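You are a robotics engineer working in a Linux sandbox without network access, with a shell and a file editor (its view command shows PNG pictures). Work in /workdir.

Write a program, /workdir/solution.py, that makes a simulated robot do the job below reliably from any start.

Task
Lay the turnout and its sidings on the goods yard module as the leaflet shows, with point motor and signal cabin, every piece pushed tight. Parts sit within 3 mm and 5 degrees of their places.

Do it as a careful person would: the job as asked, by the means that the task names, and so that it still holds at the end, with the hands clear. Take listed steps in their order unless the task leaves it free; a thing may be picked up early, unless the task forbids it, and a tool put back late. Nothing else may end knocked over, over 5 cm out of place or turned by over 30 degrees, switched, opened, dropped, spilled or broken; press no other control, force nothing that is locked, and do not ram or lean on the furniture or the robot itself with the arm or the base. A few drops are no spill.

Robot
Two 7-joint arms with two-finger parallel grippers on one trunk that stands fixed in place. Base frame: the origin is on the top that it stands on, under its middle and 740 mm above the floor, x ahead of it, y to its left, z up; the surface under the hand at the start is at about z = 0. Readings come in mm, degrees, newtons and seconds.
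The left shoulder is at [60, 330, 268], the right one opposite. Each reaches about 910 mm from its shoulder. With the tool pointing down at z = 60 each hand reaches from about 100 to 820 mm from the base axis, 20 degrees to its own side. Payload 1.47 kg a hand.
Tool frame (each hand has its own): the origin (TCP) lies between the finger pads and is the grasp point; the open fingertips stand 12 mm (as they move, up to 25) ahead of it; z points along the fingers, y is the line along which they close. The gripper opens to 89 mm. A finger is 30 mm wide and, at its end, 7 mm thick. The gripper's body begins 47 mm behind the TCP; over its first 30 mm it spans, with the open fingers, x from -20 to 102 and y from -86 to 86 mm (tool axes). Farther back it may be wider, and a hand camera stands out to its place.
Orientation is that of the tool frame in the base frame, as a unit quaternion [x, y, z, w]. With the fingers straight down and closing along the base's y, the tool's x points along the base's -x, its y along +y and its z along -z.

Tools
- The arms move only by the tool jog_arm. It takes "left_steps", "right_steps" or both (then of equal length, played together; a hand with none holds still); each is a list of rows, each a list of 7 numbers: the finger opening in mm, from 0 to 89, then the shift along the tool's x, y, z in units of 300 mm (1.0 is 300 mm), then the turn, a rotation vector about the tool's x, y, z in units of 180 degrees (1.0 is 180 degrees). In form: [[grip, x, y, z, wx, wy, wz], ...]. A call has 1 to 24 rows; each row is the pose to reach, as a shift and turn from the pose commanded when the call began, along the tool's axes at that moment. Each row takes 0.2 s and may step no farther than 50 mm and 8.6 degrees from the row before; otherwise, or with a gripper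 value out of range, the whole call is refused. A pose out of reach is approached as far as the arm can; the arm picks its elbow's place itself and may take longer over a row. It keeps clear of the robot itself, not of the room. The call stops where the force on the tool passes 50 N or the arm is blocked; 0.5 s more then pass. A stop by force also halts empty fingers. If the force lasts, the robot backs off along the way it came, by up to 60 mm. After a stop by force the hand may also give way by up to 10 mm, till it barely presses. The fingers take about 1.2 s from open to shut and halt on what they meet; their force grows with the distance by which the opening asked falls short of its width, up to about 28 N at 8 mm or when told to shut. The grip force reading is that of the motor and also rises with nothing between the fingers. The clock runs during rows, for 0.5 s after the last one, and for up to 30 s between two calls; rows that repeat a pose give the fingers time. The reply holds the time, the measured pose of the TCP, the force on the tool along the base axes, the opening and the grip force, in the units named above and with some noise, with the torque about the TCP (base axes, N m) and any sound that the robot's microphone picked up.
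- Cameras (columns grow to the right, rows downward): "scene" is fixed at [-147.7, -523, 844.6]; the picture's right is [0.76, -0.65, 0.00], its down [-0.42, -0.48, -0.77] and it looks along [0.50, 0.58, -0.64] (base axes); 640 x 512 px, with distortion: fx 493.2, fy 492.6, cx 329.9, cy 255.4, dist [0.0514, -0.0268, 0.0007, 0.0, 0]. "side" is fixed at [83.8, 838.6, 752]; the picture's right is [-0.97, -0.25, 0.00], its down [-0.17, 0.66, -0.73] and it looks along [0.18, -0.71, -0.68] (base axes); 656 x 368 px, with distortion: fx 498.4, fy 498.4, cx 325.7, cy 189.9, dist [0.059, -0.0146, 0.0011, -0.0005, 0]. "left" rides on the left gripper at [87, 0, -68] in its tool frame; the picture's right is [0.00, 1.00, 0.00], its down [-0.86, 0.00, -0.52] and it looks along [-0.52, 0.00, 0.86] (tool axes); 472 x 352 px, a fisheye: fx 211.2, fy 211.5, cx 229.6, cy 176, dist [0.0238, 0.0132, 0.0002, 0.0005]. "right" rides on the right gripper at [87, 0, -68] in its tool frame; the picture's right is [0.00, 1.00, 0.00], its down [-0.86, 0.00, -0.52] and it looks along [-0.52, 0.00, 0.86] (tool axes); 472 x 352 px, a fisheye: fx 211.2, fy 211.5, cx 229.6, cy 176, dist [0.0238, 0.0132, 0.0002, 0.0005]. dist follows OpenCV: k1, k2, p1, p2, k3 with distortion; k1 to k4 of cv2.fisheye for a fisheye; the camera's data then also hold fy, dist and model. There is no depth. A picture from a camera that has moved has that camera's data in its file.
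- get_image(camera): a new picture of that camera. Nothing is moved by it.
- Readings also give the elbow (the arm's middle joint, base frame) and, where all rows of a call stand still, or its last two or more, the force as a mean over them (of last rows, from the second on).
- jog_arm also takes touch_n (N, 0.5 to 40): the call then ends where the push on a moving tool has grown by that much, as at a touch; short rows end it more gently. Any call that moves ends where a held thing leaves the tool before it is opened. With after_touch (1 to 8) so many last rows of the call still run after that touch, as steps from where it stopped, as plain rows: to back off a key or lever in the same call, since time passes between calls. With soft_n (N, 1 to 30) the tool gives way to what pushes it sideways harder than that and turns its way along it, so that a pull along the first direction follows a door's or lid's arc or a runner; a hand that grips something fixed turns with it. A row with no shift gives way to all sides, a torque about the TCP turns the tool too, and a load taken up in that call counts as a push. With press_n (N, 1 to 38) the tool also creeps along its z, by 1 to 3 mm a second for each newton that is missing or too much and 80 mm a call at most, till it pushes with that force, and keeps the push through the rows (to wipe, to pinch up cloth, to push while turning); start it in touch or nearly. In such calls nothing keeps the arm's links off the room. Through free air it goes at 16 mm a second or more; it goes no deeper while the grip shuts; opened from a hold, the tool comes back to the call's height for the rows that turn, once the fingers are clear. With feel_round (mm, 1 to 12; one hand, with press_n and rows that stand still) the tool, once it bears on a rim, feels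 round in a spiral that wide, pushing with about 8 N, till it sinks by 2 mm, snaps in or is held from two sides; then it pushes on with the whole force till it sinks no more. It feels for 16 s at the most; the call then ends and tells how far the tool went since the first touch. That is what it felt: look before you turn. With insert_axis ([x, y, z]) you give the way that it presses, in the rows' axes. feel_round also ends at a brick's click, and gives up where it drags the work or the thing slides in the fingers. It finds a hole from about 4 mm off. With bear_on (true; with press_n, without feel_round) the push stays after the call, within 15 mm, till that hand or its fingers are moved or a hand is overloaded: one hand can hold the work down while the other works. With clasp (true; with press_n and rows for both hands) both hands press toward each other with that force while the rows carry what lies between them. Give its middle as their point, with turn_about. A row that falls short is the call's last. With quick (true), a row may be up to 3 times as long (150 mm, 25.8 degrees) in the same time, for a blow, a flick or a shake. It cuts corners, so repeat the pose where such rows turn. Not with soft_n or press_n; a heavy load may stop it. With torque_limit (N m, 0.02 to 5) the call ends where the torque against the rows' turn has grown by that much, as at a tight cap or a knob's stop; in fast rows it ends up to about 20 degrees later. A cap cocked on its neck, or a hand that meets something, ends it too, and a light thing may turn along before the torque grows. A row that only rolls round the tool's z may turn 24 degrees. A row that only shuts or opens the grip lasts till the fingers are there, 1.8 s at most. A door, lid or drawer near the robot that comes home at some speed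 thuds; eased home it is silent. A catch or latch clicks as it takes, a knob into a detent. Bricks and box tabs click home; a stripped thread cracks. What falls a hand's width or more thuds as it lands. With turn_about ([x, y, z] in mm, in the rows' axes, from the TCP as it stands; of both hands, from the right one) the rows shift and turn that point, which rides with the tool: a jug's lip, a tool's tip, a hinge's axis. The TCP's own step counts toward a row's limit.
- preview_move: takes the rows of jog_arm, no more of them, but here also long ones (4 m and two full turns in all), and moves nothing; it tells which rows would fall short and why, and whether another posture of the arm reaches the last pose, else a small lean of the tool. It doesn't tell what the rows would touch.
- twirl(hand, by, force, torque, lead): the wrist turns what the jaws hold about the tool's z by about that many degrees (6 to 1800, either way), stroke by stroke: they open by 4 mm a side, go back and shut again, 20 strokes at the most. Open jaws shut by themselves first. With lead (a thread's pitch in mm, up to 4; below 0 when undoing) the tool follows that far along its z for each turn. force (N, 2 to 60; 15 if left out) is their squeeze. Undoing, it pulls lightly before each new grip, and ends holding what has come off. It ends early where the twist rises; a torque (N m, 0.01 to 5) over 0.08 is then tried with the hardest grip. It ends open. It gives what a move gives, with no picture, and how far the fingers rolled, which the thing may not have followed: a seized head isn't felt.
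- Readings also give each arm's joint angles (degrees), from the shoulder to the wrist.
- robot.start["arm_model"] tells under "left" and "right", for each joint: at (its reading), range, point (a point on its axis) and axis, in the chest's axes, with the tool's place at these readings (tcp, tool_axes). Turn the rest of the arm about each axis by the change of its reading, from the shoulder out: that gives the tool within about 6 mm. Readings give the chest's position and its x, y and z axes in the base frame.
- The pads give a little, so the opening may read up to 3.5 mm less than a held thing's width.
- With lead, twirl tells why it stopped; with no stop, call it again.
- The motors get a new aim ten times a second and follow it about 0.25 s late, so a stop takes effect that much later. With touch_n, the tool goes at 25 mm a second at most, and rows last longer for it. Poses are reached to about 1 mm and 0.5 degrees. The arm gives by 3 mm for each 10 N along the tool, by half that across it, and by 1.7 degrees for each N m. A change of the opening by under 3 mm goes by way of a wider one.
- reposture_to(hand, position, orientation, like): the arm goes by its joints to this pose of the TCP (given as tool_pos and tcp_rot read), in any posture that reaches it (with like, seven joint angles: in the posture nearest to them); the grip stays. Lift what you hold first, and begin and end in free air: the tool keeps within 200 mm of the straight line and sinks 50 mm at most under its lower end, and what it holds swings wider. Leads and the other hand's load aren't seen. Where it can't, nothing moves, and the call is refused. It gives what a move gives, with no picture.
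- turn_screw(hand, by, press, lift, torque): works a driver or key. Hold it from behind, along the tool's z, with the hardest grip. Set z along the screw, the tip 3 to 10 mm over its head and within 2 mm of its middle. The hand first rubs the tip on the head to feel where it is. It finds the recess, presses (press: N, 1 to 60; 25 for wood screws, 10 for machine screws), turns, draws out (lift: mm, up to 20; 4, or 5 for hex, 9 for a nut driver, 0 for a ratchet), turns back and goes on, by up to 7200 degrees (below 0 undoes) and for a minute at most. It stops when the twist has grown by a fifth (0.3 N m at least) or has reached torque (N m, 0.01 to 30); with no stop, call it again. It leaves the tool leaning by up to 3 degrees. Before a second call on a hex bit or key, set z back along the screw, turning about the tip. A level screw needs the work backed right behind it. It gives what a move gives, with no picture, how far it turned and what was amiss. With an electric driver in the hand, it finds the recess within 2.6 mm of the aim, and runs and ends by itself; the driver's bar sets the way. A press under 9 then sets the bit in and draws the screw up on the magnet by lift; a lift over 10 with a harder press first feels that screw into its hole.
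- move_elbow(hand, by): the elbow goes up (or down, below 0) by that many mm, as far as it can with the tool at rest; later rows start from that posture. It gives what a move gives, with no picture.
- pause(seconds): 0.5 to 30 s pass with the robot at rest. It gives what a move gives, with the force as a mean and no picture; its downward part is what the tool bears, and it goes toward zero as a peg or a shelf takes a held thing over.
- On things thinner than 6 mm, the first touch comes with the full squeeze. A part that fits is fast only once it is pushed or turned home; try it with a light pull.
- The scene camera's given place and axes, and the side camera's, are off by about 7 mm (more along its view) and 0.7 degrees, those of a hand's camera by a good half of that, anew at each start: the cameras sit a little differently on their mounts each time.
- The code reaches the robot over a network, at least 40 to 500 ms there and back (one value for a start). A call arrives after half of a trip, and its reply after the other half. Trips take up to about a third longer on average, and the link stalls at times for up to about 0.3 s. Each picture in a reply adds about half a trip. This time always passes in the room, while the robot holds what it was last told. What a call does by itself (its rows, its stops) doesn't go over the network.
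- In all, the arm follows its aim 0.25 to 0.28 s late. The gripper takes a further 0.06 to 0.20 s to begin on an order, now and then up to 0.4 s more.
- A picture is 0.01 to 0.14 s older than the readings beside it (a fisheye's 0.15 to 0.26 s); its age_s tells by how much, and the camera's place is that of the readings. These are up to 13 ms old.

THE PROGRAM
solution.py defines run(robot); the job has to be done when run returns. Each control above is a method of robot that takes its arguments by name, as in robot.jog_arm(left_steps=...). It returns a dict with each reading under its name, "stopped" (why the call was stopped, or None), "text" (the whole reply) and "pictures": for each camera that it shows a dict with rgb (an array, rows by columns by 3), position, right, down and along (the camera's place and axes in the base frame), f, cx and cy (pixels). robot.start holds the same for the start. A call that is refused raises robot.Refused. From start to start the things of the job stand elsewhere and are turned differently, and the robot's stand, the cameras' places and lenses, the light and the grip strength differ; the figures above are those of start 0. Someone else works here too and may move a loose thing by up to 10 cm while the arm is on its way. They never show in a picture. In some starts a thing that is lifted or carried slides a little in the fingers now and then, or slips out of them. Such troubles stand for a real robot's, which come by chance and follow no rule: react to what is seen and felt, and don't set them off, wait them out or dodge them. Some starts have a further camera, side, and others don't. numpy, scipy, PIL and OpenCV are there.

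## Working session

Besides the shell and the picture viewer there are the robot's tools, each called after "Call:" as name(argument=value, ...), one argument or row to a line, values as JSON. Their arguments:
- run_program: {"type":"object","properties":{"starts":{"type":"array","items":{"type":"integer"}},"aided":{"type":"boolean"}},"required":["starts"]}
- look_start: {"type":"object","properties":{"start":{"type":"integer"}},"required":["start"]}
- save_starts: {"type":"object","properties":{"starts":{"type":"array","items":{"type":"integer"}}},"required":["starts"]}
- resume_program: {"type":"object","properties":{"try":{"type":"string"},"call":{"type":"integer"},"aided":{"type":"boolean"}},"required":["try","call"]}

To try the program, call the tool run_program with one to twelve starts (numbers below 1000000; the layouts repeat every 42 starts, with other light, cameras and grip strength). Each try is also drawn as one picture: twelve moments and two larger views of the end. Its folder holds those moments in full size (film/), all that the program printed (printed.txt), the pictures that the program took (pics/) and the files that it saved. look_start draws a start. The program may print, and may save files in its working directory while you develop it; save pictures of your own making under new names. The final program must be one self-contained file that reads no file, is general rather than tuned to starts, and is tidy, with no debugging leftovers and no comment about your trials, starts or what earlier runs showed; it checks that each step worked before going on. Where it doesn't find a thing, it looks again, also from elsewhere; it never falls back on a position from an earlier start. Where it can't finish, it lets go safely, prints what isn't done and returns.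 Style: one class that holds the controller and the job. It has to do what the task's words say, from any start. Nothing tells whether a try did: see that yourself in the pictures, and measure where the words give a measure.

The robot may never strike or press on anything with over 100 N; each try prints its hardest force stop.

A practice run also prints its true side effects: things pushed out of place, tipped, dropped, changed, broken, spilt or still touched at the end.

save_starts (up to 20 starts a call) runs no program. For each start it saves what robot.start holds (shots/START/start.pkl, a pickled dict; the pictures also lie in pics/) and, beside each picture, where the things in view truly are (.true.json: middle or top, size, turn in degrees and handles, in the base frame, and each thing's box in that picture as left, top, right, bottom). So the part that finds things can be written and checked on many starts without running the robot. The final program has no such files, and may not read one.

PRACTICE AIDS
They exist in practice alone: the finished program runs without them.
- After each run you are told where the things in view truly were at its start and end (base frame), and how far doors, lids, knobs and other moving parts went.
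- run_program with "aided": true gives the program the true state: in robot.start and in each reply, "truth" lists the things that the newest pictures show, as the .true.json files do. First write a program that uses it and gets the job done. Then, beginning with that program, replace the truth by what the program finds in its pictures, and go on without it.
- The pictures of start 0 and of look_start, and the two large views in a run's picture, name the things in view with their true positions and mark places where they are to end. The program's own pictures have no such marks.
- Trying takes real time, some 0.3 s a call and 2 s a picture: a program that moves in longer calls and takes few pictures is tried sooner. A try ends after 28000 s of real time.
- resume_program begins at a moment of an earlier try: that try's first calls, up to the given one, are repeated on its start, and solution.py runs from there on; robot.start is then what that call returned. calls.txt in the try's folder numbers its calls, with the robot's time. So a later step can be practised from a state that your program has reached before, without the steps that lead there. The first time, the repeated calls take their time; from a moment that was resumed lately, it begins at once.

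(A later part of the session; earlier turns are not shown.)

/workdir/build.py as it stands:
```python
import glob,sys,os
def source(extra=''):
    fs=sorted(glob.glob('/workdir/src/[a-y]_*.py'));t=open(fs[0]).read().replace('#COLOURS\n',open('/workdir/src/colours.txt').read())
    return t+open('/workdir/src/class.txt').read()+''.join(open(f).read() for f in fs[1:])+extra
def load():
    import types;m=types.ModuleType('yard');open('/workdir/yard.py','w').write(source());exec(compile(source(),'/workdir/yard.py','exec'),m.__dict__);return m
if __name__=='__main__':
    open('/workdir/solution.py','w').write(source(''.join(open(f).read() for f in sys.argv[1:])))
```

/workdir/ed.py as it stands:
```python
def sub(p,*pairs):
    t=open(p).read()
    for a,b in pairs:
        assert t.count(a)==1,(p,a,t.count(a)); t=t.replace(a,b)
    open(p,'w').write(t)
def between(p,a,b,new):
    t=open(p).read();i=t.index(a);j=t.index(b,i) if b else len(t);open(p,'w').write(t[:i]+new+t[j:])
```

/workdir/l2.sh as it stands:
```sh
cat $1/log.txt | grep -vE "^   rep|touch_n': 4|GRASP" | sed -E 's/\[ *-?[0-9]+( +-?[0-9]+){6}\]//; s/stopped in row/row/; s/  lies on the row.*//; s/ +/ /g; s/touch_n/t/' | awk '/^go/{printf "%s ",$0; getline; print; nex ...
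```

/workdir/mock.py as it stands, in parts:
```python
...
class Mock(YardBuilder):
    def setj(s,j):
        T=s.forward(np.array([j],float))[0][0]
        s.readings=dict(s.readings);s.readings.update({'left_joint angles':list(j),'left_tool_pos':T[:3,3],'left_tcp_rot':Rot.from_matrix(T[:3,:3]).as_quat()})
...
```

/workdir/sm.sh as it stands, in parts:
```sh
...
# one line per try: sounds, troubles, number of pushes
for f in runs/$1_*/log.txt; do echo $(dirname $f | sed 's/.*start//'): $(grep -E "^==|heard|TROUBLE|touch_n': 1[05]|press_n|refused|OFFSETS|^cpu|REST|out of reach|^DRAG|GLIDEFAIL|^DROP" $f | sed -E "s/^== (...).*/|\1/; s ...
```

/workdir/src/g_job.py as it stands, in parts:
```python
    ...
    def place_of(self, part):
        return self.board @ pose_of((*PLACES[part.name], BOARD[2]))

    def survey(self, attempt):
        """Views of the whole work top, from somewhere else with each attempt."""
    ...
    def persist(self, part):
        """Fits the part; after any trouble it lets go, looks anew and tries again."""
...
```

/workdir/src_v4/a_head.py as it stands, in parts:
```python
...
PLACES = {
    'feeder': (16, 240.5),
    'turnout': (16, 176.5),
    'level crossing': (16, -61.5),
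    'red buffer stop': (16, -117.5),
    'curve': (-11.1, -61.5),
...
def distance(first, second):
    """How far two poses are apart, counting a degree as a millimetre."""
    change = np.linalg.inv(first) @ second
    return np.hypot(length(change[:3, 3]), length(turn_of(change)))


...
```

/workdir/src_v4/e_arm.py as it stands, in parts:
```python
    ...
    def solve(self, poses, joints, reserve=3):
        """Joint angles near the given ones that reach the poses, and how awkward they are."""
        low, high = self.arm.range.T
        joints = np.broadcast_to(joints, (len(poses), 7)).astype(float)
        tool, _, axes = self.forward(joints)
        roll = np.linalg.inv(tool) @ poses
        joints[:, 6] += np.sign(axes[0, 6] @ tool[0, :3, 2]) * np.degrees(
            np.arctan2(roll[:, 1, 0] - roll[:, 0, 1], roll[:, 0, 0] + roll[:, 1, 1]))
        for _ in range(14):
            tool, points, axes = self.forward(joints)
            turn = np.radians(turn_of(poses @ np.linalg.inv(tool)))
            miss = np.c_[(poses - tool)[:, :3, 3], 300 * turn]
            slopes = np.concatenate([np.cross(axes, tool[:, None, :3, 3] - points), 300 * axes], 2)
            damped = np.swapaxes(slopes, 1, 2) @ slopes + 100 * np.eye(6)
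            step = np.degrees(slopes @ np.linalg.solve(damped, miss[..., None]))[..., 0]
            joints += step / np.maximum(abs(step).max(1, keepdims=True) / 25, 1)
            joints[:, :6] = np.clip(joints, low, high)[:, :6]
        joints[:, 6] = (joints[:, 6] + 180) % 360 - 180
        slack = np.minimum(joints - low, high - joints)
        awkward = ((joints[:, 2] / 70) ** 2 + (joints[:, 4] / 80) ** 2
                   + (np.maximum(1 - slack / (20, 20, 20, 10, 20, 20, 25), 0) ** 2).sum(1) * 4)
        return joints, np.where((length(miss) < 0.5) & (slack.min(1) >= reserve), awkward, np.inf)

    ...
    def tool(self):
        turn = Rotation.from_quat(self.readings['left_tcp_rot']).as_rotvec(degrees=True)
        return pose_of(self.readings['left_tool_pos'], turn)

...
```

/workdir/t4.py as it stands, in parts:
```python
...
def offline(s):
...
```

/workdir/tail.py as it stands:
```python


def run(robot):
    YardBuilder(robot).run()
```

Call:
run_program(
  starts=[2,0,24,8],
)

```text
start 2: the program ran to its end; ended at 1156 s after 618 calls; force stops 1, the hardest at 50 N; side effects: none; picture: runs/038_start2/film.png
truly, at the start (base frame, mm): feeder track section middle [209.0, 311.0, 10.0], turned -4.0 degrees; turnout section middle [289.0, 190.0, 9.0], turned 3.0 degrees; level crossing section middle [226.0, 145.0, 9.0], turned 1.0 degrees; red buffer stop middle [225.0, 61.0, 13.0], turned 11.0 degrees; curved track section middle [281.0, -63.0, 9.0], turned -14.0 degrees; concrete buffer stop middle [124.0, -68.0, 14.0], turned 8.0 degrees; point motor middle [164.0, 167.0, 9.0], turned 91.0 degrees; signal cabin middle [274.0, 379.0, 23.0], turned -55.0 degrees; swab tube middle [387.0, 541.0, 43.0], turned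 -90.0 degrees; oil bottle middle [387.0, 486.0, 36.0], turned -90.0 degrees; rail cleaner bottle middle [387.0, 602.0, 48.0], turned -90.0 degrees; goods yard leaflet middle [603.0, 188.0, 133.0], turned -94.0 degrees; red polishing cloth middle [428.0, 770.0, 21.0]; grey cleaning caddy middle [137.0, 565.0, 12.0], turned -90.0 degrees; pier footing middle [315.0, -263.0, 11.0], turned -91.0 degrees
truly, at the end (base frame, mm): feeder track section middle [406.0, 329.0, 22.0], turned 0.0 degrees; turnout section middle [393.0, 178.0, 21.0], turned 0.0 degrees; level crossing section middle [406.0, 31.0, 21.0], turned 0.0 degrees; red buffer stop middle [406.0, -20.0, 25.0], turned 0.0 degrees; curved track section middle [371.0, -11.0, 21.0], turned 0.0 degrees; concrete buffer stop middle [362.0, -104.0, 26.0], turned 0.0 degrees; point motor middle [433.0, 278.0, 21.0], turned -90.0 degrees; signal cabin middle [358.0, 323.0, 35.0], turned -90.0 degrees; oil bottle middle [387.0, 486.0, 36.0], turned -90.0 degrees; swab tube middle [387.0, 541.0, 43.0], turned -90.0 degrees; rail cleaner bottle middle [387.0, 602.0, 48.0], turned -90.0 degrees; goods yard leaflet middle [603.0, 188.0, 133.0], turned -94.0 degrees; grey cleaning caddy middle [137.0, 565.0, 12.0], turned -90.0 degrees; red polishing cloth middle [428.0, 770.0, 21.0]
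Looking again: the level crossing is not where it was.
Looking again: the level crossing did not snap into its place.
Looking again: the concrete buffer stop did not snap into its place.
Passing on: found no grip for pushing the level crossing.
Looking again: the point motor did not snap into its place.
Looking again: the point motor did not snap into its place.
The goods yard is laid.

start 0: the program ran to its end; ended at 907 s after 485 calls; force stops 0; side effects: none; picture: runs/038_start0/film.png
truly, at the start (base frame, mm): feeder track section middle [220.0, 350.0, 10.0], turned 13.0 degrees; turnout section middle [342.0, 245.0, 9.0], turned -4.0 degrees; level crossing section middle [212.0, 241.0, 9.0], turned -29.0 degrees; red buffer stop middle [279.0, 68.0, 13.0], turned -21.0 degrees; curved track section middle [357.0, 11.0, 9.0], turned 10.0 degrees; concrete buffer stop middle [321.0, -154.0, 14.0], turned 13.0 degrees; point motor middle [169.0, 41.0, 9.0], turned 175.0 degrees; signal cabin middle [157.0, 371.0, 23.0], turned -145.0 degrees; oil bottle middle [437.0, 536.0, 36.0], turned -90.0 degrees; viaduct leaflet middle [684.0, -457.0, 133.0], turned -90.0 degrees; swab tube middle [437.0, 591.0, 43.0], turned -90.0 degrees; rail cleaner bottle middle [437.0, 652.0, 48.0], turned -90.0 degrees; pier footing middle [365.0, -337.0, 11.0], turned -93.0 degrees; pier footing middle [365.0, -274.0, 11.0], turned -91.0 degrees; pier cap middle [365.0, -399.0, 9.0], turned -87.0 degrees; pier footing middle [365.0, -213.0, 11.0], turned -91.0 degrees
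truly, at the end (base frame, mm): feeder track section middle [456.0, 379.0, 22.0], turned 0.0 degrees; turnout section middle [442.0, 228.0, 21.0], turned 0.0 degrees; level crossing section middle [455.0, 81.0, 21.0], turned 0.0 degrees; red buffer stop middle [455.0, 30.0, 25.0], turned 0.0 degrees; curved track section middle [420.0, 39.0, 21.0], turned 0.0 degrees; concrete buffer stop middle [411.0, -54.0, 26.0], turned 0.0 degrees; point motor middle [483.0, 328.0, 21.0], turned -90.0 degrees; signal cabin middle [408.0, 372.0, 35.0], turned -90.0 degrees; oil bottle middle [437.0, 536.0, 36.0], turned -90.0 degrees; swab tube middle [437.0, 591.0, 43.0], turned -90.0 degrees; rail cleaner bottle middle [437.0, 652.0, 48.0], turned -90.0 degrees; grey cleaning caddy middle [187.0, 615.0, 12.0], turned -90.0 degrees; red polishing cloth middle [478.0, 820.0, 21.0]; goods yard leaflet middle [659.0, 104.0, 133.0], turned -92.0 degrees
Looking again: the level crossing did not snap into its place.
Looking again: the concrete buffer stop did not snap into its place.
Looking again: the point motor did not snap into its place.
The goods yard is laid.

start 24: the program ran to its end; ended at 1001 s after 541 calls; force stops 0; side effects: none; picture: runs/038_start24/film.png
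truly, at the start (base frame, mm): feeder track section middle [233.0, 373.0, 10.0], turned 27.0 degrees; turnout section middle [313.0, 322.0, 9.0], turned 0.0 degrees; level crossing section middle [231.0, 286.0, 9.0], turned -7.0 degrees; red buffer stop middle [220.0, 178.0, 13.0], turned 8.0 degrees; curved track section middle [336.0, 99.0, 9.0], turned 27.0 degrees; concrete buffer stop middle [316.0, -32.0, 14.0], turned -13.0 degrees; point motor middle [177.0, 91.0, 9.0], turned 152.0 degrees; signal cabin middle [197.0, 485.0, 23.0], turned 117.0 degrees; oil bottle middle [437.0, 586.0, 36.0], turned -90.0 degrees; swab tube middle [437.0, 641.0, 43.0], turned -90.0 degrees; rail cleaner bottle middle [437.0, 702.0, 48.0], turned -90.0 degrees; grey cleaning caddy middle [187.0, 665.0, 12.0], turned -90.0 degrees; pier footing middle [365.0, -162.0, 11.0], turned -91.0 degrees; stone abutment middle [250.0, -164.0, 31.0], turned 94.0 degrees; goods yard leaflet middle [662.0, 264.0, 133.0], turned -90.0 degrees; pier footing middle [365.0, -224.0, 11.0], turned -91.0 degrees
truly, at the end (base frame, mm): feeder track section middle [456.0, 429.0, 22.0], turned 0.0 degrees; turnout section middle [442.0, 278.0, 21.0], turned 0.0 degrees; level crossing section middle [456.0, 131.0, 21.0], turned 0.0 degrees; red buffer stop middle [456.0, 80.0, 25.0], turned 0.0 degrees; curved track section middle [420.0, 89.0, 21.0], turned 0.0 degrees; concrete buffer stop middle [411.0, -4.0, 26.0], turned 0.0 degrees; point motor middle [483.0, 378.0, 21.0], turned -90.0 degrees; signal cabin middle [408.0, 423.0, 35.0], turned -90.0 degrees; oil bottle middle [437.0, 586.0, 36.0], turned -90.0 degrees; swab tube middle [437.0, 641.0, 43.0], turned -90.0 degrees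; rail cleaner bottle middle [437.0, 702.0, 48.0], turned -90.0 degrees; goods yard leaflet middle [662.0, 264.0, 133.0], turned -90.0 degrees; grey cleaning caddy middle [187.0, 665.0, 12.0], turned -90.0 degrees; red polishing cloth middle [478.0, 871.0, 21.0]
Looking again: a part has been moved.
Looking again: the concrete buffer stop did not snap into its place.
Looking again: the point motor did not snap into its place.
Looking again: the signal cabin slipped out of the fingers.
The goods yard is laid.

start 8: the program ran to its end; ended at 816 s after 438 calls; force stops 0; side effects: none; picture: runs/038_start8/film.png
truly, at the start (base frame, mm): feeder track section middle [196.0, 614.0, 10.0], turned 11.0 degrees; turnout section middle [338.0, 545.0, 9.0], turned -4.0 degrees; level crossing section middle [266.0, 465.0, 9.0], turned 6.0 degrees; red buffer stop middle [193.0, 390.0, 13.0], turned -20.0 degrees; curved track section middle [342.0, 287.0, 9.0], turned 16.0 degrees; concrete buffer stop middle [226.0, 233.0, 14.0], turned 12.0 degrees; point motor middle [106.0, 579.0, 9.0], turned -149.0 degrees; signal cabin middle [181.0, 503.0, 23.0], turned -32.0 degrees; pier footing middle [365.0, 26.0, 11.0], turned -91.0 degrees; pier footing middle [365.0, -37.0, 11.0], turned -93.0 degrees; pier footing middle [365.0, 87.0, 11.0], turned -91.0 degrees; viaduct leaflet middle [684.0, -157.0, 133.0], turned -90.0 degrees; pier cap middle [365.0, -99.0, 9.0], turned -87.0 degrees; girder span middle [297.0, 35.0, 8.0], turned -92.0 degrees; girder span middle [297.0, -94.0, 8.0], turned -93.0 degrees; stone abutment middle [250.0, 86.0, 31.0], turned 94.0 degrees
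truly, at the end (base frame, mm): feeder track section middle [456.0, 679.0, 22.0], turned 0.0 degrees; turnout section middle [443.0, 528.0, 21.0], turned 0.0 degrees; level crossing section middle [456.0, 381.0, 21.0], turned 0.0 degrees; red buffer stop middle [456.0, 330.0, 25.0], turned 0.0 degrees; curved track section middle [421.0, 339.0, 21.0], turned 0.0 degrees; concrete buffer stop middle [412.0, 246.0, 26.0], turned 0.0 degrees; point motor middle [483.0, 628.0, 21.0], turned -90.0 degrees; signal cabin middle [408.0, 673.0, 35.0], turned -90.0 degrees; oil bottle middle [437.0, 836.0, 36.0], turned -90.0 degrees; swab tube middle [437.0, 891.0, 43.0], turned -90.0 degrees; rail cleaner bottle middle [437.0, 952.0, 48.0], turned -90.0 degrees; goods yard leaflet middle [633.0, 470.0, 133.0], turned -93.0 degrees; grey cleaning caddy middle [187.0, 915.0, 12.0], turned -90.0 degrees; red polishing cloth middle [478.0, 1120.0, 21.0]
Looking again: the level crossing did not snap into its place.
Looking again: the concrete buffer stop did not snap into its place.
The goods yard is laid.
```

```bash
cd /workdir && for s in 2 0 24 8; do echo "### $s"; grep -E "^==|heard|DISTURB|OPEN before [1-9]|OPEN after [1-9]|TROUB|OFFS|50 N|force on" runs/038_start$s/log.txt | sed -E "s/.*heard: ([a-z, ]+).*/\1/; s/^== (...).*/|\1/; s/DISTURB [a-z ]+/D/; s/TROUBLE.*/T/" | tr '\n' ' ' | cut -c1-900; echo; done; grep -n -B6 -A3 "stopped" runs/038_start2/log.txt | grep -B6 -A3 -i "force\|50" | grep -v "row's line" | sed -E 's/ +/ /g' | grep -B5 -A2 "stopped" | cut -c1-260 | head -30
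```

```text
### 2
|fee snap |tur snap |lev T |lev snap D(6, 0, 0) pop T |lev OPEN before 1 snap |red snap |cur snap D(0, 0, 5) pop OPEN before 1 snap |con snap D(0, -9, 0) pop, pop T |con snap OPEN before 1 snap |poi    jog 901 {'press_n': 15} [437.6, 278.2, 39.1] [ 0.5  0.1 -3.1] [  63    4  -53  159    2    4 -172] F [0.1, -0.9, 0.0] o 42.0 ['the left tool went since the first touch: [1.3, 0.1, -3.1]', 'stops so far: 1, the hardest at 50 N', 'stopped in row 2 (left hand): the force on the tool passed its limit at 50 N (the readings are from after the stop); the commanded pose is now the mea']    jog 902  [437.3, 278.4, 63.9] [-0.3  0.2 -1.1] [  64   -6  -61  158  -31   12 -148] F [0.2, 0.4, 0.4] o 42.0 ['stops so far: 1, the hardest at 50 N']    jog 904  [437.7, 223.9, 64.3] [ 0.1  0.7 -0.7] [  68   -3  -55  156  -24   13 -143] F [-0.1, -0.2, 0.6] o 42.0 ['stops so far: 1, the hardest at 50 N']    jog 9

### 0
|fee snap |tur snap |lev snap D(0, -9, 0) pop, pop, pop T |lev snap, snap, snap |red snap |cur snap |con snap D(-5, 0, 0) pop T |con OPEN before 1 snap |poi snap D(0, 0, 4.5) pop T |poi snap |sig snap |ins OFFSETS [0.5 0.  0.4] [0.9 0.3 0.3] [0.5 0.1 0.2] [0.  0.1 0.3] 

### 24
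|fee snap |tur snap |lev T |lev snap D(0, 0, 4) pop OPEN before 1 snap |red snap |cur snap D(0, -9, 0) pop OPEN before 1 snap |con snap D(5, 0, 0) pop T |con OPEN before 1 snap |poi snap D(0, 0, 4.5) pop T |poi snap |sig T |sig snap |ins OFFSETS [0.8 0.1 0. ] [0.6 0.7 0.1] [0.4 0.2 0.5] [0.1 0.2 0.2] 

### 8
|fee snap |tur snap |lev snap D(0, -9, 0) pop T |lev OPEN before 1 snap |red snap |cur snap |con snap D(-5, 0, 0) pop T |con OPEN before 1 snap |poi snap D(0, 0, 4.5) |sig snap |ins OFFSETS [0.4 0.1 0.4] [0.8 0.7 0.3] [0.  0.1 0. ] [0.1 0.1 0.3] 

439- jog 884 [265.2, 173.7, 45.6] [ 0.2 -0.1 0.3] [ 51 -18 -19 170 0 29 -30] F [0.8, 0.9, -0.2] o 42.0 
440- jog 888 [362.0, 215.7, 69.2] [-0.2 0.7 0.5] [ 53 -16 -38 163 -19 25 -90] F [0.0, 0.4, 0.5] o 42.0 
441- jog 891 [437.5, 277.6, 66.1] [ 0.4 -0.5 0.1] [ 58 -6 -54 158 -29 12 -149] F [-0.7, 0.3, 0.3] o 42.0 
442- jog 892 [437.5, 277.7, 64.2] [ 0.4 -0.4 0. ] [ 58 -6 -55 158 -28 11 -150] F [-0.2, -0.7, -0.3] o 42.0 
443- jog 894 {'touch_n': 3} [437.0, 278.7, 51.7] [-0.1 0.6 0.5] [ 61 -2 -56 159 -21 7 -155] F [-0.5, 0.0, 0.1] o 42.0 
445: jog 901 {'press_n': 15} [437.6, 278.2, 39.1] [ 0.5 0.1 -3.1] [ 63 4 -53 159 2 4 -172] F [0.1, -0.9, 0.0] o 42.0 ['the left tool went since the first touch: [1.3, 0.1, -3.1]', 'stops so far: 1, the hardest at 50 N', 'stopped in row 2 (left hand): the force
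446- jog 902 [437.3, 278.4, 63.9] [-0.3 0.2 -1.1] [ 64 -6 -61 158 -31 12 -148] F [0.2, 0.4, 0.4] o 42.0 ['stops so far: 1, the hardest at 50 N']
447- jog 904 [437.7, 223.9, 64.3] [ 0.1 0.7 -0.7] [ 68 -3 -55 156 -24 13 -143] F [-0.1, -0.2, 0.6] o 42.0 ['stops so far: 1, the hardest at 50 N']
```

```bash
cd /workdir && awk '/^== point motor/{p=1} /^== signal/{p=0} p' runs/038_start2/log.txt | sed -E "s/, 'stops so far[^']*'//; s/\['stops so far[^']*'\]//; s/ +/ /g; s/ lies on the row.*//" | grep -E "^==|GRASP|fit|touch_n|press_n|heard|DIST|TROU|FOUND|REST" | cut -c1-200; grep -h -A14 "^== point motor" runs/034_start44/log.txt | grep -E "GRASP|fit" | cut -c1-150;  grep -h -B2 "press_n" runs/034_start44/log.txt | sed -E 's/ +/ /g' | cut -c1-260
```

```text
== point motor
 fit poi [85, 86] q2.58 s5783 d [-0.6 0.1 0. ] [0. 0. 0.8]
 fit poi [85, 86] q2.29 s5150 d [ 0.7 -0.1 0. ] [0. 0. 0.6]
GRASP poi(165.4 166.9 -178.6) yaw -179 lean -15 w42.0 o51.0 cost4.2 [-0.6 -0. 11. ] to [439.1 278.1]
 fit poi [87] q2.43 s3542 d [-0.1 0.5 0. ] [0. 0. 0.4]
 fit poi [85, 86, 87] q2.54 s9292 d [ 0. -0.3 0. ] [ 0. 0. -0.1]
 jog 877 {'touch_n': 4} [161.1, 166.2, 30.2] [-0.1 -0.5 0.7] [ 52 -22 -3 176 18 37 36] F [0.1, -0.7, -0.2] o 50.4 
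 jog 894 {'touch_n': 3} [437.0, 278.7, 51.7] [-0.1 0.6 0.5] [ 61 -2 -56 159 -21 7 -155] F [-0.5, 0.0, 0.1] o 42.0 
 jog 896 {'touch_n': 10} [436.1, 278.1, 42.2] [-1. -0. 7.] [ 62 2 -54 160 -8 4 -165] F [0.3, -1.0, 0.2] o 42.0 ["stopped in row 12
 jog 901 {'press_n': 15} [437.6, 278.2, 39.1] [ 0.5 0.1 -3.1] [ 63 4 -53 159 2 4 -172] F [0.1, -0.9, 0.0] o 42.0 ['the left tool went since the first touch: [1.3, 0.1, -3.1]', 'stopped in row 2 (left 
 jog 909 {'touch_n': 3} [437.5, 223.7, 39.0] [-0.1 0.5 5.9] [ 65 6 -48 156 -4 6 -158] F [0.6, -0.6, 0.4] o 42.0 ['stops so far: 1, the hardest at 50 N', "stopped in row 19
 fit poi [88] q2.47 s3788 d [-1.5 0.3 0. ] [0. 0. 0.5]
TROUBLE the point motor did not snap into its place
FOUND board [390.1 117.5] -0.01 poi(431.8 223.8 0.9) sig(274.8 379.6 33.2)
== point motor
 fit poi [96, 97] q2.53 s6229 d [ 0. -0.3 0. ] [ 0. 0. -1.]
 fit poi [96, 97] q2.53 s6229 d [-0. 0. 0.] [-0. 0. -0.1]
 fit poi [96, 97] q1.60 s4083 d [ 0. -0.7 0.1] [ 0.3 0. -0. ]
 fit poi [96, 97] q1.70 s4491 d [-1.9 0. 0.7] [ 0.4 -6.5 4.2]
 fit poi [96, 97] q1.19 s3501 d [ 0. -2.1 -0.6] [-0.1 0. -0. ]
 fit poi [96, 97] q1.26 s3777 d [-1.3 -0.2 1.8] [-0.8 8. 0. ]
 fit poi [96, 97] q0.76 s1594 d [-0.9 0. -1.3] [ 0. -0.2 -0. ]
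 fit poi [96, 97] q0.77 s1614 d [4.2 1.1 3.1] [-5.2 -1.2 8.2]
 fit poi [96, 97] q0.83 s1719 d [ 1.1 -0. 1.7] [-0. 0.9 -0. ]
 fit poi [96, 97] q0.84 s1752 d [-3.8 -0.7 2.1] [5.2 0.4 9.5]
 fit poi [96, 97] q1.41 s3544 d [ 4.2 -2.8 -0. ] [0. 0. 0.1]
 fit poi [96, 97] q1.45 s3595 d [ 1.7 -0.3 0.4] [-0.2 5.7 0.7]
REST [0.0, 0.0, 1.0] [438.8 223.4 19.8] False
 fit poi [96, 97] q2.52 s6228 d [-0. 0. 0.] [ 0. 0. -0.1]
 fit poi [96, 97] q2.39 s5886 d [-0. -0. 0.] [ 0. 0. -0.3]
GRASP poi(432.3 223.4 0.4) yaw 0 lean -15 w42.0 o51.0 cost3.0 [-0.1 0. 10.9] to [439.1 278.1]
 fit poi [98] q2.50 s3778 d [-1.4 0.4 0. ] [ 0. 0. -0.4]
 fit poi [96, 97, 98] q2.49 s9787 d [ 0.9 -0.3 0. ] [ 0. 0. -0.1]
 jog 978 {'touch_n': 4} [440.5, 223.2, 41.2] [ 0.5 -0.3 -0.3] [ 13 4 0 155 -28 7 -140] F [0.0, 0.5, 0.3] o 51.0 
 jog 985 {'touch_n': 3} [441.7, 277.5, 50.6] [ 0.4 -0.6 0.3] [ 10 0 -4 159 -14 6 -160] F [0.1, 0.3, -0.2] o 42.0 
 jog 988 {'touch_n': 10} [440.1, 278.1, 41.3] [-1.2 -0. 7. ] [ 10 2 -5 159 -17 4 -158] F [-0.8, 0.1, 1.6] o 42.0 ['heard: snap', "stopped in row 13
DISTURB point motor (0, 0, 4.5)
 jog 991 [440.8, 278.1, 44.6] [-0.5 -0. 0.3] [ 10 1 -4 159 -15 6 -159] F [-3.7, -0.3, -0.6] o 42.0 ['heard: pop']
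 fit poi [99] q2.56 s3754 d [-0.3 -0. 0. ] [0. 0. 1.1] off [-0.8 -0.1 0. ] 1.1
TROUBLE the point motor did not snap into its place
FOUND board [390.1 117.5] -0.01 poi(432.5 278.0 0.9) sig(273.9 379.7 -144.1)
== point motor
 fit poi [107, 108] q2.56 s6285 d [ 0.2 -0.2 0. ] [ 0. 0. -0.] off [ 0.1 -0.3 0. ] 0.3
 fit poi [107, 108] q2.56 s6328 d [-0. -0. 0.3] [-0.5 -1.5 -0.2] off [ 0.1 -0.3 0.3] 0.1
 fit poi [107, 108] q1.47 s3729 d [-0. -0.6 -0.1] [-0.4 0. 0. ] off [-8.3 -0.4 -0.8] 0.5
 fit poi [107, 108] q1.64 s4360 d [-2.6 -0.4 2.1] [-1.5 -8.4 -5.8] off [-6.2 -0.7 1.8] -2.8
 fit poi [107, 108] q1.31 s3817 d [-0. -2. -3.6] [-0.2 -0. -0. ] off [-7.8 -0.7 12.2] -126.5
 fit poi [107, 108] q1.39 s4157 d [-1. -0.1 -0.1] [0.1 6.5 1.2] off [-8. -0.7 11.2] -132.7
 fit poi [107, 108] q0.69 s1450 d [ 0.6 -0. -0.5] [0. 0.2 0. ] off [-17.3 1.5 13.2] 36.2
 fit poi [107, 108] q0.79 s1652 d [2.9 1.1 2.8] [-5.7 -1.4 8.5] off [-13.2 1.7 14.3] 42.8
 fit poi [107, 108] q0.68 s1421 d [-0.4 -0. -0.3] [ 0. -0.3 0. ] off [-17.4 -1.3 13.2] -34.1
 fit poi [107, 108] q0.69 s1469 d [ 3.6 -1.9 2.1] [ 4.7 -1.4 -7.8] off [-13.3 -2.3 15.1] -40.0
 fit poi [107, 108] q1.51 s3728 d [ 0.2 -2.5 0. ] [-0. -0. -0.1] off [-2.2 -0.5 2.4] -0.0
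 fit poi [107, 108] q1.57 s3873 d [ 0.5 -0.1 0.5] [-0. 4.5 0.1] off [-1.7 -0.4 1.9] -7.1
REST [0.0, 0.0, 1.0] [439.2 277.8 19.8] False
 fit poi [107, 108] q2.56 s6285 d [-0. -0. 0.] [ 0. 0. -0.] off [ 0.1 -0.3 0. ] 0.3
 fit poi [107, 108] q2.42 s5938 d [0. 0. 0.] [ 0. 0. -0.1] off [ 0.1 -0.3 0. ] -179.7
GRASP poi(432.7 277.8 0.3) yaw -180 lean 30 w42.0 o51.0 cost3.0 [-0.9 -0. 11.4] to [439.1 278.1]
 fit poi [109] q2.56 s2370 d [-0.2 0.3 0. ] [0. 0. 0.4] off [-0. -0. 0.] 0.7
 fit poi [107, 108, 109] q2.59 s8648 d [ 0.1 -0.3 0. ] [ 0. 0. -0.3] off [ 0.1 -0.3 0. ] 0.4
 jog 1057 {'touch_n': 4} [435.7, 278.2, 42.3] [ 0.5 0.4 -0.5] [-32 13 55 165 45 -30 -27] F [-0.5, -0.2, -0.2] o 50.9 
 jog 1062 {'touch_n': 3} [435.9, 277.6, 51.8] [ 0.4 -0.5 0.5] [-37 10 60 165 45 -27 -27] F [-0.1, 0.0, -0.4] o 41.6 
 jog 1065 {'touch_n': 10} [435.3, 277.9, 41.0] [-0.2 -0.2 5.7] [-34 15 57 165 45 -31 -28] F [0.3, 0.6, 1.2] o 41.6 ['heard: snap', "stopped in row 14
 fit poi [110] q2.56 s2474 d [ 0.3 -0.2 0. ] [0. 0. 0.1] off [ 0.1 -0.5 0. ] 0.1
 fit poi [43, 44] q2.62 s5867 d [-0.3  0.2  0. ] [ 0.   0.  -0.7]
 fit poi [43, 44] q2.33 s5246 d [ 0.4 -0.2  0. ] [ 0.   0.  -0.8]
GRASP poi(165.2 166.7 -178.5) yaw -179 lean -15 w42.0 o51.0 cost4.2 [-0.6  0.  11. ] to [439.1 278.2]
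 fit poi [45] q2.45 s3692 d [-0.   0.3  0. ] [0. 0. 0.]
 fit poi [43, 44, 45] q2.58 s9540 d [-0.  -0.2  0. ] [ 0.   0.  -0.1]
 jog 536 {'touch_n': 3} [437.5, 279.5, 50.7] [-0.3 1.3 0.2] [ 58 -1 -53 159 -17 7 -158] F [-0.8, -0.1, -0.7] o 41.9 
 jog 538 {'touch_n': 10} [437.3, 277.9, 45.9] [-0.5 -0.3 11.4] [ 59 1 -52 159 -11 6 -162] F [-2.7, 1.4, 2.7] o 41.9 ["stopped in row 7 lies on the row's line, as far along as the tool got"]
 jog 542 {'press_n': 15} [438.3, 277.9, 39.0] [ 0.5 -0.3 -6.9] [ 58 3 -48 159 2 5 -172] F [-7.6, 1.7, 8.1] o 41.9 ['the left tool went since the first touch: [0.9, 0.2, -3.3]', 'heard: snap', 'stops so far: 1, the hardest at 54 N', 'stopped in row 2 (left hand
```

```bash
cd /workdir && grep -h -B1 "'press_n': 15" runs/0[1-3]*/log.txt | sed -E "s/, 'stops so far[^']*'//; s/\[ *-?[0-9]+( +-?[0-9]+){6}\]//; s/ +/ /g; s/ lies on the row.*//" | cut -c1-250; grep -l "'press_n': 15" runs/0[1-3]*/log.txt; grep -c "" /dev/null; grep -h -A40 "^== point motor\|^== signal" runs/0[2-3]*/log.txt | grep -c "touch_n': 10"
```

```text
 jog 551 {'touch_n': 10} [440.2, 278.1, 43.2] [-0.3 -0.2 8.3] F [-0.8, 0.1, 1.7] o 42.1 ["stopped in row 10
 jog 553 {'press_n': 15} [440.2, 277.9, 42.2] [-0.3 -0.4 -1. ] F [-0.2, -0.2, 1.2] o 42.1 ['the left tool went since the first touch: [-0.2, -0.2, -0.7]', 'heard: snap', 'stopped in row 2 (left hand): it sank and bears again, or is held from two side
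--
 jog 637 {'touch_n': 10} [355.6, 322.8, 62.0] [-0.1 0.1 12.8] F [0.3, 0.3, 0.9] o 43.7 ["stopped in row 9
 jog 641 {'press_n': 15} [355.8, 322.5, 54.4] [ 0.1 -0.2 -7.6] F [1.1, -1.5, -1.6] o 43.7 ['the left tool went since the first touch: [-0.2, -0.3, -7.6]', 'heard: snap', 'stopped in row 2 (left hand): it sank and bears again, or is held from two side
--
 jog 582 {'touch_n': 10} [408.3, 399.0, 55.1] [ 0.4 -0.2 13.5] F [0.1, -0.9, 0.0] o 27.9 ["stopped in row 7
 jog 586 {'press_n': 15} [407.9, 399.3, 47.2] [ 0. 0.1 -7.9] F [0.6, 0.9, 1.3] o 27.9 ['the left tool went since the first touch: [0.0, -0.1, -7.6]', 'heard: snap', 'stopped in row 2 (left hand): it sank and bears again, or is held from two sides; th
--
 jog 661 {'touch_n': 10} [440.8, 277.8, 46.9] [ 0.3 -0.1 11.9] F [-1.3, 1.3, 1.8] o 41.9 ["stopped in row 7
 jog 664 {'press_n': 15} [442.0, 278.0, 39.0] [ 1.5 0.1 -7.9] F [-3.8, -0.5, 6.8] o 41.9 ['the left tool went since the first touch: [0.8, 0.3, -7.5]', 'stopped in row 2 (left hand): the force on the tool passed its limit at 57 N (the readings are fr
--
 jog 530 {'touch_n': 10} [490.1, 378.8, 46.8] [ 0.3 0.4 12.5] F [0.5, 0.2, -0.5] o 41.9 ["stopped in row 8
 jog 532 {'press_n': 15} [489.3, 378.2, 41.3] [-0.5 -0.2 -5.5] F [0.7, -0.1, 0.0] o 41.9 ['the left tool went since the first touch: [-0.7, -0.5, -4.7]', 'heard: snap', 'stopped in row 2 (left hand): it sank and bears again, or is held from two sides
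--
 jog 593 {'touch_n': 10} [408.3, 570.8, 61.7] [ 0.4 -0. 11.4] F [-0.5, -0.7, 0.1] o 27.5 ["stopped in row 10
 jog 596 {'press_n': 15} [407.7, 570.5, 55.9] [-0.2 -0.3 -5.8] F [-0.1, -0.6, 0.4] o 27.5 ['the left tool went since the first touch: [-0.7, -0.4, -5.8]', 'heard: snap', 'stopped in row 2 (left hand): it sank and bears again, or is held from two side
--
 jog 514 {'touch_n': 10} [404.1, 372.6, 57.1] [0. 0. 7.] F [0.1, -0.2, -0.1] o 43.4 ["stopped in row 12
 jog 521 {'press_n': 15} [404.6, 372.6, 51.0] [ 0.5 0. -6.1] F [0.5, 0.3, -0.4] o 43.4 ['the left tool went since the first touch: [0.4, -0.2, -5.9]', 'heard: snap', 'stopped in row 2 (left hand): it sank and bears again, or is held from two sides; t
--
 jog 538 {'touch_n': 10} [437.3, 277.9, 45.9] [-0.5 -0.3 11.4] F [-2.7, 1.4, 2.7] o 41.9 ["stopped in row 7
 jog 542 {'press_n': 15} [438.3, 277.9, 39.0] [ 0.5 -0.3 -6.9] F [-7.6, 1.7, 8.1] o 41.9 ['the left tool went since the first touch: [0.9, 0.2, -3.3]', 'heard: snap', 'stopped in row 2 (left hand): the force on the tool passed its limit at 54 N (the 
--
 jog 663 {'touch_n': 10} [486.2, 628.0, 45.8] [-0.7 -0.2 11.1] F [-1.3, 0.0, -0.5] o 41.9 ["stopped in row 11
 jog 665 {'press_n': 15} [485.8, 627.9, 42.0] [-1.1 -0.3 -3.8] F [-1.3, 0.2, 0.6] o 41.9 ['the left tool went since the first touch: [-0.3, -0.1, -0.7]', 'heard: snap', 'stopped in row 2 (left hand): it sank and bears again, or is held from two sides
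--
 jog 709 {'touch_n': 10} [407.3, 673.0, 68.3] [-0.3 0.5 22.1] F [-0.7, 0.2, 0.5] o 43.0 ["stopped in row 10
 jog 726 {'press_n': 15} [406.1, 673.2, 67.8] [-1.5 0.7 -0.5] F [0.5, -1.6, 7.5] o 43.0 ['the left tool went since the first touch: [-0.6, 0.7, -0.6]']
--
 jog 896 {'touch_n': 10} [436.1, 278.1, 42.2] [-1. -0. 7.] F [0.3, -1.0, 0.2] o 42.0 ["stopped in row 12
 jog 901 {'press_n': 15} [437.6, 278.2, 39.1] [ 0.5 0.1 -3.1] F [0.1, -0.9, 0.0] o 42.0 ['the left tool went since the first touch: [1.3, 0.1, -3.1]', 'stopped in row 2 (left hand): the force on the tool passed its limit at 50 N (the readings are fro
runs/023_start22/log.txt
runs/024_start25/log.txt
runs/028_start22/log.txt
runs/033_start25/log.txt
runs/034_start20/log.txt
runs/034_start29/log.txt
runs/034_start44/log.txt
runs/034_start58/log.txt
runs/038_start2/log.txt
0
65
```

```bash
cd /workdir && cat mock.py | head -70
```

```text
# kinematic mock: planning only
from t4 import *
import random
class Mock(YardBuilder):
    def setj(s,j):
        T=s.forward(np.array([j],float))[0][0]
        s.readings=dict(s.readings);s.readings.update({'left_joint angles':list(j),'left_tool_pos':T[:3,3],'left_tcp_rot':Rot.from_matrix(T[:3,:3]).as_quat()})
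    def act(s,c,**k):
        if c=='jog_arm' and 'press_n' not in k:
            last=np.eye(4)
            for r in k['left_steps']:
                D=pose_of(np.array(r[1:4])*300,np.array(r[4:])*180);d=np.linalg.inv(last)@D;last=D
                if length(d[:3,3])>50 or length(turn_of(d))>8.6: s.log.append('STEP %.0f %.1f'%(length(d[:3,3]),length(turn_of(d))))
                j,_=s.solve((s.aim@D)[None],s.readings['left_joint angles']);s.setj(j[0]);s.rows+=1
                if not np.isfinite(_[0]): s.log.append('lim%s'%j.round());return False
        return True
    rows=0
    def move(s,pose,step=30,**o):
        if o.get('touch_n')==10:
            s.snaps+=1
            if s.held.part.name in TRACK_LENGTH: pose=s.place_of(s.held.part)@s.held.pose
        j,c=s.solve(pose[None],s.readings['left_joint angles'])
        if distance(s.forward(j)[0][0],pose)>1: s.log.append('REACH %s %s %s'%(sys._getframe(1).f_code.co_name,pose[:3,3].round(),j.round()));return False
        s.setj(j[0]);s.aim=pose;return True
    def reposture(s,h,pose,j):
        s.setj(j);s.high=max(s.high,pose[2,3] if s.held else 0);return True
    def travel(s,g):
        ok=super().travel(g)
        if not ok: s.log.append('noway %s from %s to %s'%(sys._getframe(1).f_code.co_name,s.aim[:3,3].round(),g[:3,3].round()))
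        return ok
    def set_fingers(s,o):
        s.opening=o;s.readings=dict(s.readings,left_opening=max(o,s.w))
    def grasp(s,g):
        s.w=g.width;s.cost=max(s.cost,g.cost)
        if distance(g.target,s.place_of(g.part))>40:s.log.append('aside %s %.1f'%(g.part.name[:3],g.cost))
        try: super().grasp(g)
        finally: s.w=0
    def look(s): return None
    def sight(s,*a,**k): pass
    def find_rest(s,*a): pass
    def crowding(s,*a): return 0
    def has_gone(s,*a): return False
    def find_parts(s,*a): s.map_room()
    def fit(s,p,unsure):
        try: super().fit(p,unsure)
        except Trouble as t: s.log.append(str(t));raise
def scatter(b,rnd,n):
    for name in rnd.sample(list(PLACES),n):
        p=b.parts[name];old=p.pose;p.pose=None
        for _ in range(200):
            a=rnd.uniform(0,6.28);r=rnd.uniform(30,100);c=pose_of(apply(old,p.middle)[0])
            q=pose_of((r*np.cos(a),r*np.sin(a),0))@c@yawed(rnd.uniform(-30,30))@np.linalg.inv(c)@old;P=apply(q,p.coarse[:,:3])
            if b.gap_to_parts(P).min()>12 and length(P[:,None,:2]-b.posts[:,:2]).min()>78 and P[:,0].max()<b.board[0,3]-70 and P[:,0].min()>70: old=q;break
        p.pose=old
    b.map_room()
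if __name__=='__main__':
  import io,contextlib
  for s in map(int,sys.argv[1:]):
    b=offline(s%42);b.__class__=Mock;b.log=[];b.w=b.high=b.cost=0;t=time.time()
    if s>=42: scatter(b,random.Random(s),4)
    b.setj(b.readings['left_joint angles']);b.aim=b.tool();b.survey(0)
    try:
        with contextlib.redirect_stdout(io.StringIO()):
            for n in PLACES: b.persist(b.parts[n])
        b.inspect(2)
    except Trouble as e: b.log.append('FAIL '+str(e))
    print(s,'%.0fs rows %.0f cost %.1f'%(time.time()-t,b.rows,b.cost),*b.log,sep=' | ',flush=True)
```

```bash
cd /workdir && head -30 t4.py; python build.py tail.py; nproc; export OMP_NUM_THREADS=1; cat > t28.py <<'E'
from mock import *
import io,contextlib
class M(Mock):
    def release(s,t):
        if distance(t,s.place_of(s.held.part))<1:
            j=s.readings['left_joint angles']
            if abs(j[5])<14: s.log.append('%s j6=%.0f'%(s.held.part.name[:3],j[5]))
        super().release(t)
for s in map(int,sys.argv[1:]):
    b=offline(s%42);b.__class__=M;b.log=[];b.w=b.high=b.cost=0;t=time.time()
    b.setj(b.readings['left_joint angles']);b.aim=b.tool();b.survey(0)
    try:
        with contextlib.redirect_stdout(io.StringIO()):
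            for n in PLACES: b.persist(b.parts[n])
    except Trouble as e: b.log.append('FAIL '+str(e))
    print(s,'%.0fs rows %.0f cost %.1f'%(time.time()-t,b.rows,b.cost),*b.log,sep=' | ',flush=True)
E
(python t28.py 2 22 25 5 & python t28.py 7 9 14 16; wait) 2>&1 | cut -c1-250
```

```text
# offline planning on the true layouts
from off import *
from lay import things
import types,sys
def offline(s):
    st=pickle.load(open(f'shots/{s}/start.pkl','rb'));r=types.SimpleNamespace(start=st)
    b=YardBuilder(r);L=things(s);T=truths(b,L)
    oil=[t['centre'] for t in L if t['name'].startswith('oil')]
    if oil: bx,by=(390 if oil[0][0]<415 else 440),oil[0][1]-84-285+0
    else:
        ab=[t['centre'] for t in L if 'footing' in t['name']];bx,by=440,max(a[1] for a in ab)+381
    b.board=pose_of((bx,by,0));b.parts['stub'].pose=b.board@pose_of(STUB)
    for n in PLACES: b.parts[n].pose=T[n]
    b.map_room();return b
def d(g):
    if not g: return 'NONE'
    P=g.part.pose@g.pose;return 'L%d w%.0f+%.0f c%.1f'%(np.degrees(np.arccos(-P[2,2].clip(-1,1)))*np.sign(P[2,0]+1e-9)+.1,g.width,g.gap-g.width,g.cost)
if __name__=='__main__':
  for s in map(int,sys.argv[1:]):
    b=offline(s);out=[];t=time.time()
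    for n in PLACES:
        p=b.parts[n];pl=b.place_of(p);tg=pl@pose_of((-RUN_UP/6*(n=='curve'),-RUN_UP,0)) if n in TRACK_LENGTH else pl
        b.map_heights(p);G=b.carrying_grips(p,p.pose);g=b.choose_grip(G,p.pose,tg,p.middle)
        if not g or g.cost>4.5:
            o=n[:3]+' '+d(g)
            if not g or g.cost>6: o+=' aside '+d(b.detour(p,G,tg))
            out.append(o)
        if n in TRACK_LENGTH:
            p.pose=tg;g=b.choose_grip(b.pushing_grips(p),p.pose,pl,np.array([0,-24,0]))
            if not g or s==0 or g.cost>6: out.append(n[:3]+' push '+d(g)+(' s%.0f'%g.centre[1] if g else ''))
2
7 | 45s rows 197 cost 5.2 | poi j6=5
9 | 93s rows 197 cost 5.2 | aside poi 5.1 | poi j6=11
2 | 184s rows 162 cost 7.6
14 | 61s rows 129 cost 5.2 | REACH release [485. 278.  94.] [[ 55.   4. -31. 149.  85. -10. -63.]]
16 | 49s rows 183 cost 5.2
22 | 127s rows 199 cost 10.7 | aside poi 10.7 | poi j6=3 | sig j6=8
25 | 74s rows 186 cost 6.2 | aside poi 6.2 | poi j6=8 | sig j6=5
5 | 53s rows 157 cost 5.2
```

```bash
cd /workdir && export OMP_NUM_THREADS=1; top -bn1 | head -12; python - <<'E'
from ed import sub
sub('src/e_arm.py',
("""        awkward = ((joints[:, 2] / 70) ** 2 + (joints[:, 4] / 80) ** 2
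""","""        straight_wrist = np.maximum(1 - abs(joints[:, 5]) / 20, 0)
        awkward = ((joints[:, 2] / 70) ** 2 + (joints[:, 4] / 80) ** 2 + 3 * straight_wrist ** 2
"""))
E
python build.py tail.py; (python t28.py 2 22 25 5 & python t28.py 7 9 14 16; wait) 2>&1 | cut -c1-250
```

```text
top - 06:58:57 up 15:04,  0 users,  load average: 1.02, 1.15, 0.94
Tasks: 72 total, 1 running, 71 sleep, 0 d-sleep, 0 stopped, 0 zombie
%Cpu(s):  0.0 us,  0.0 sy,  0.0 ni,100.0 id,  0.0 wa,  0.0 hi,  0.0 si,  0.0 st 
MiB Mem :   3987.3 total,   3468.4 free,    368.6 used,    383.1 buff/cache     
MiB Swap:      0.0 total,      0.0 free,      0.0 used.   3618.7 avail Mem 

  PID USER      PR  NI    VIRT    RES    SHR S  %CPU  %MEM     TIME+ COMMAND
  440 root      20   0   26220  20064   5080 S   4.9   0.5  12:24.13 python3.13
    1 root      10 -10   68796  13792   9564 S   0.0   0.3   4:31.47 process_a+
    2 root      20   0       0      0      0 S   0.0   0.0   0:00.01 kthreadd
    3 root      20   0       0      0      0 S   0.0   0.0   0:00.00 pool_work+
    4 root       0 -20       0      0      0 I   0.0   0.0   0:00.00 kworker/R+
7 | 54s rows 197 cost 5.2 | poi j6=5
9 | 97s rows 198 cost 5.3 | aside poi 5.3
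2 | 186s rows 162 cost 7.6
14 | 53s rows 129 cost 5.2
16 | 51s rows 183 cost 5.2
22 | 139s rows 159 cost 11.4 | aside poi 11.4 | sig j6=8
25 | 80s rows 168 cost 6.4 | aside poi 6.4 | sig j6=5
5 | 49s rows 157 cost 5.2
```

```bash
cd /workdir && python build.py dev.py
```

```text
(no output)
```

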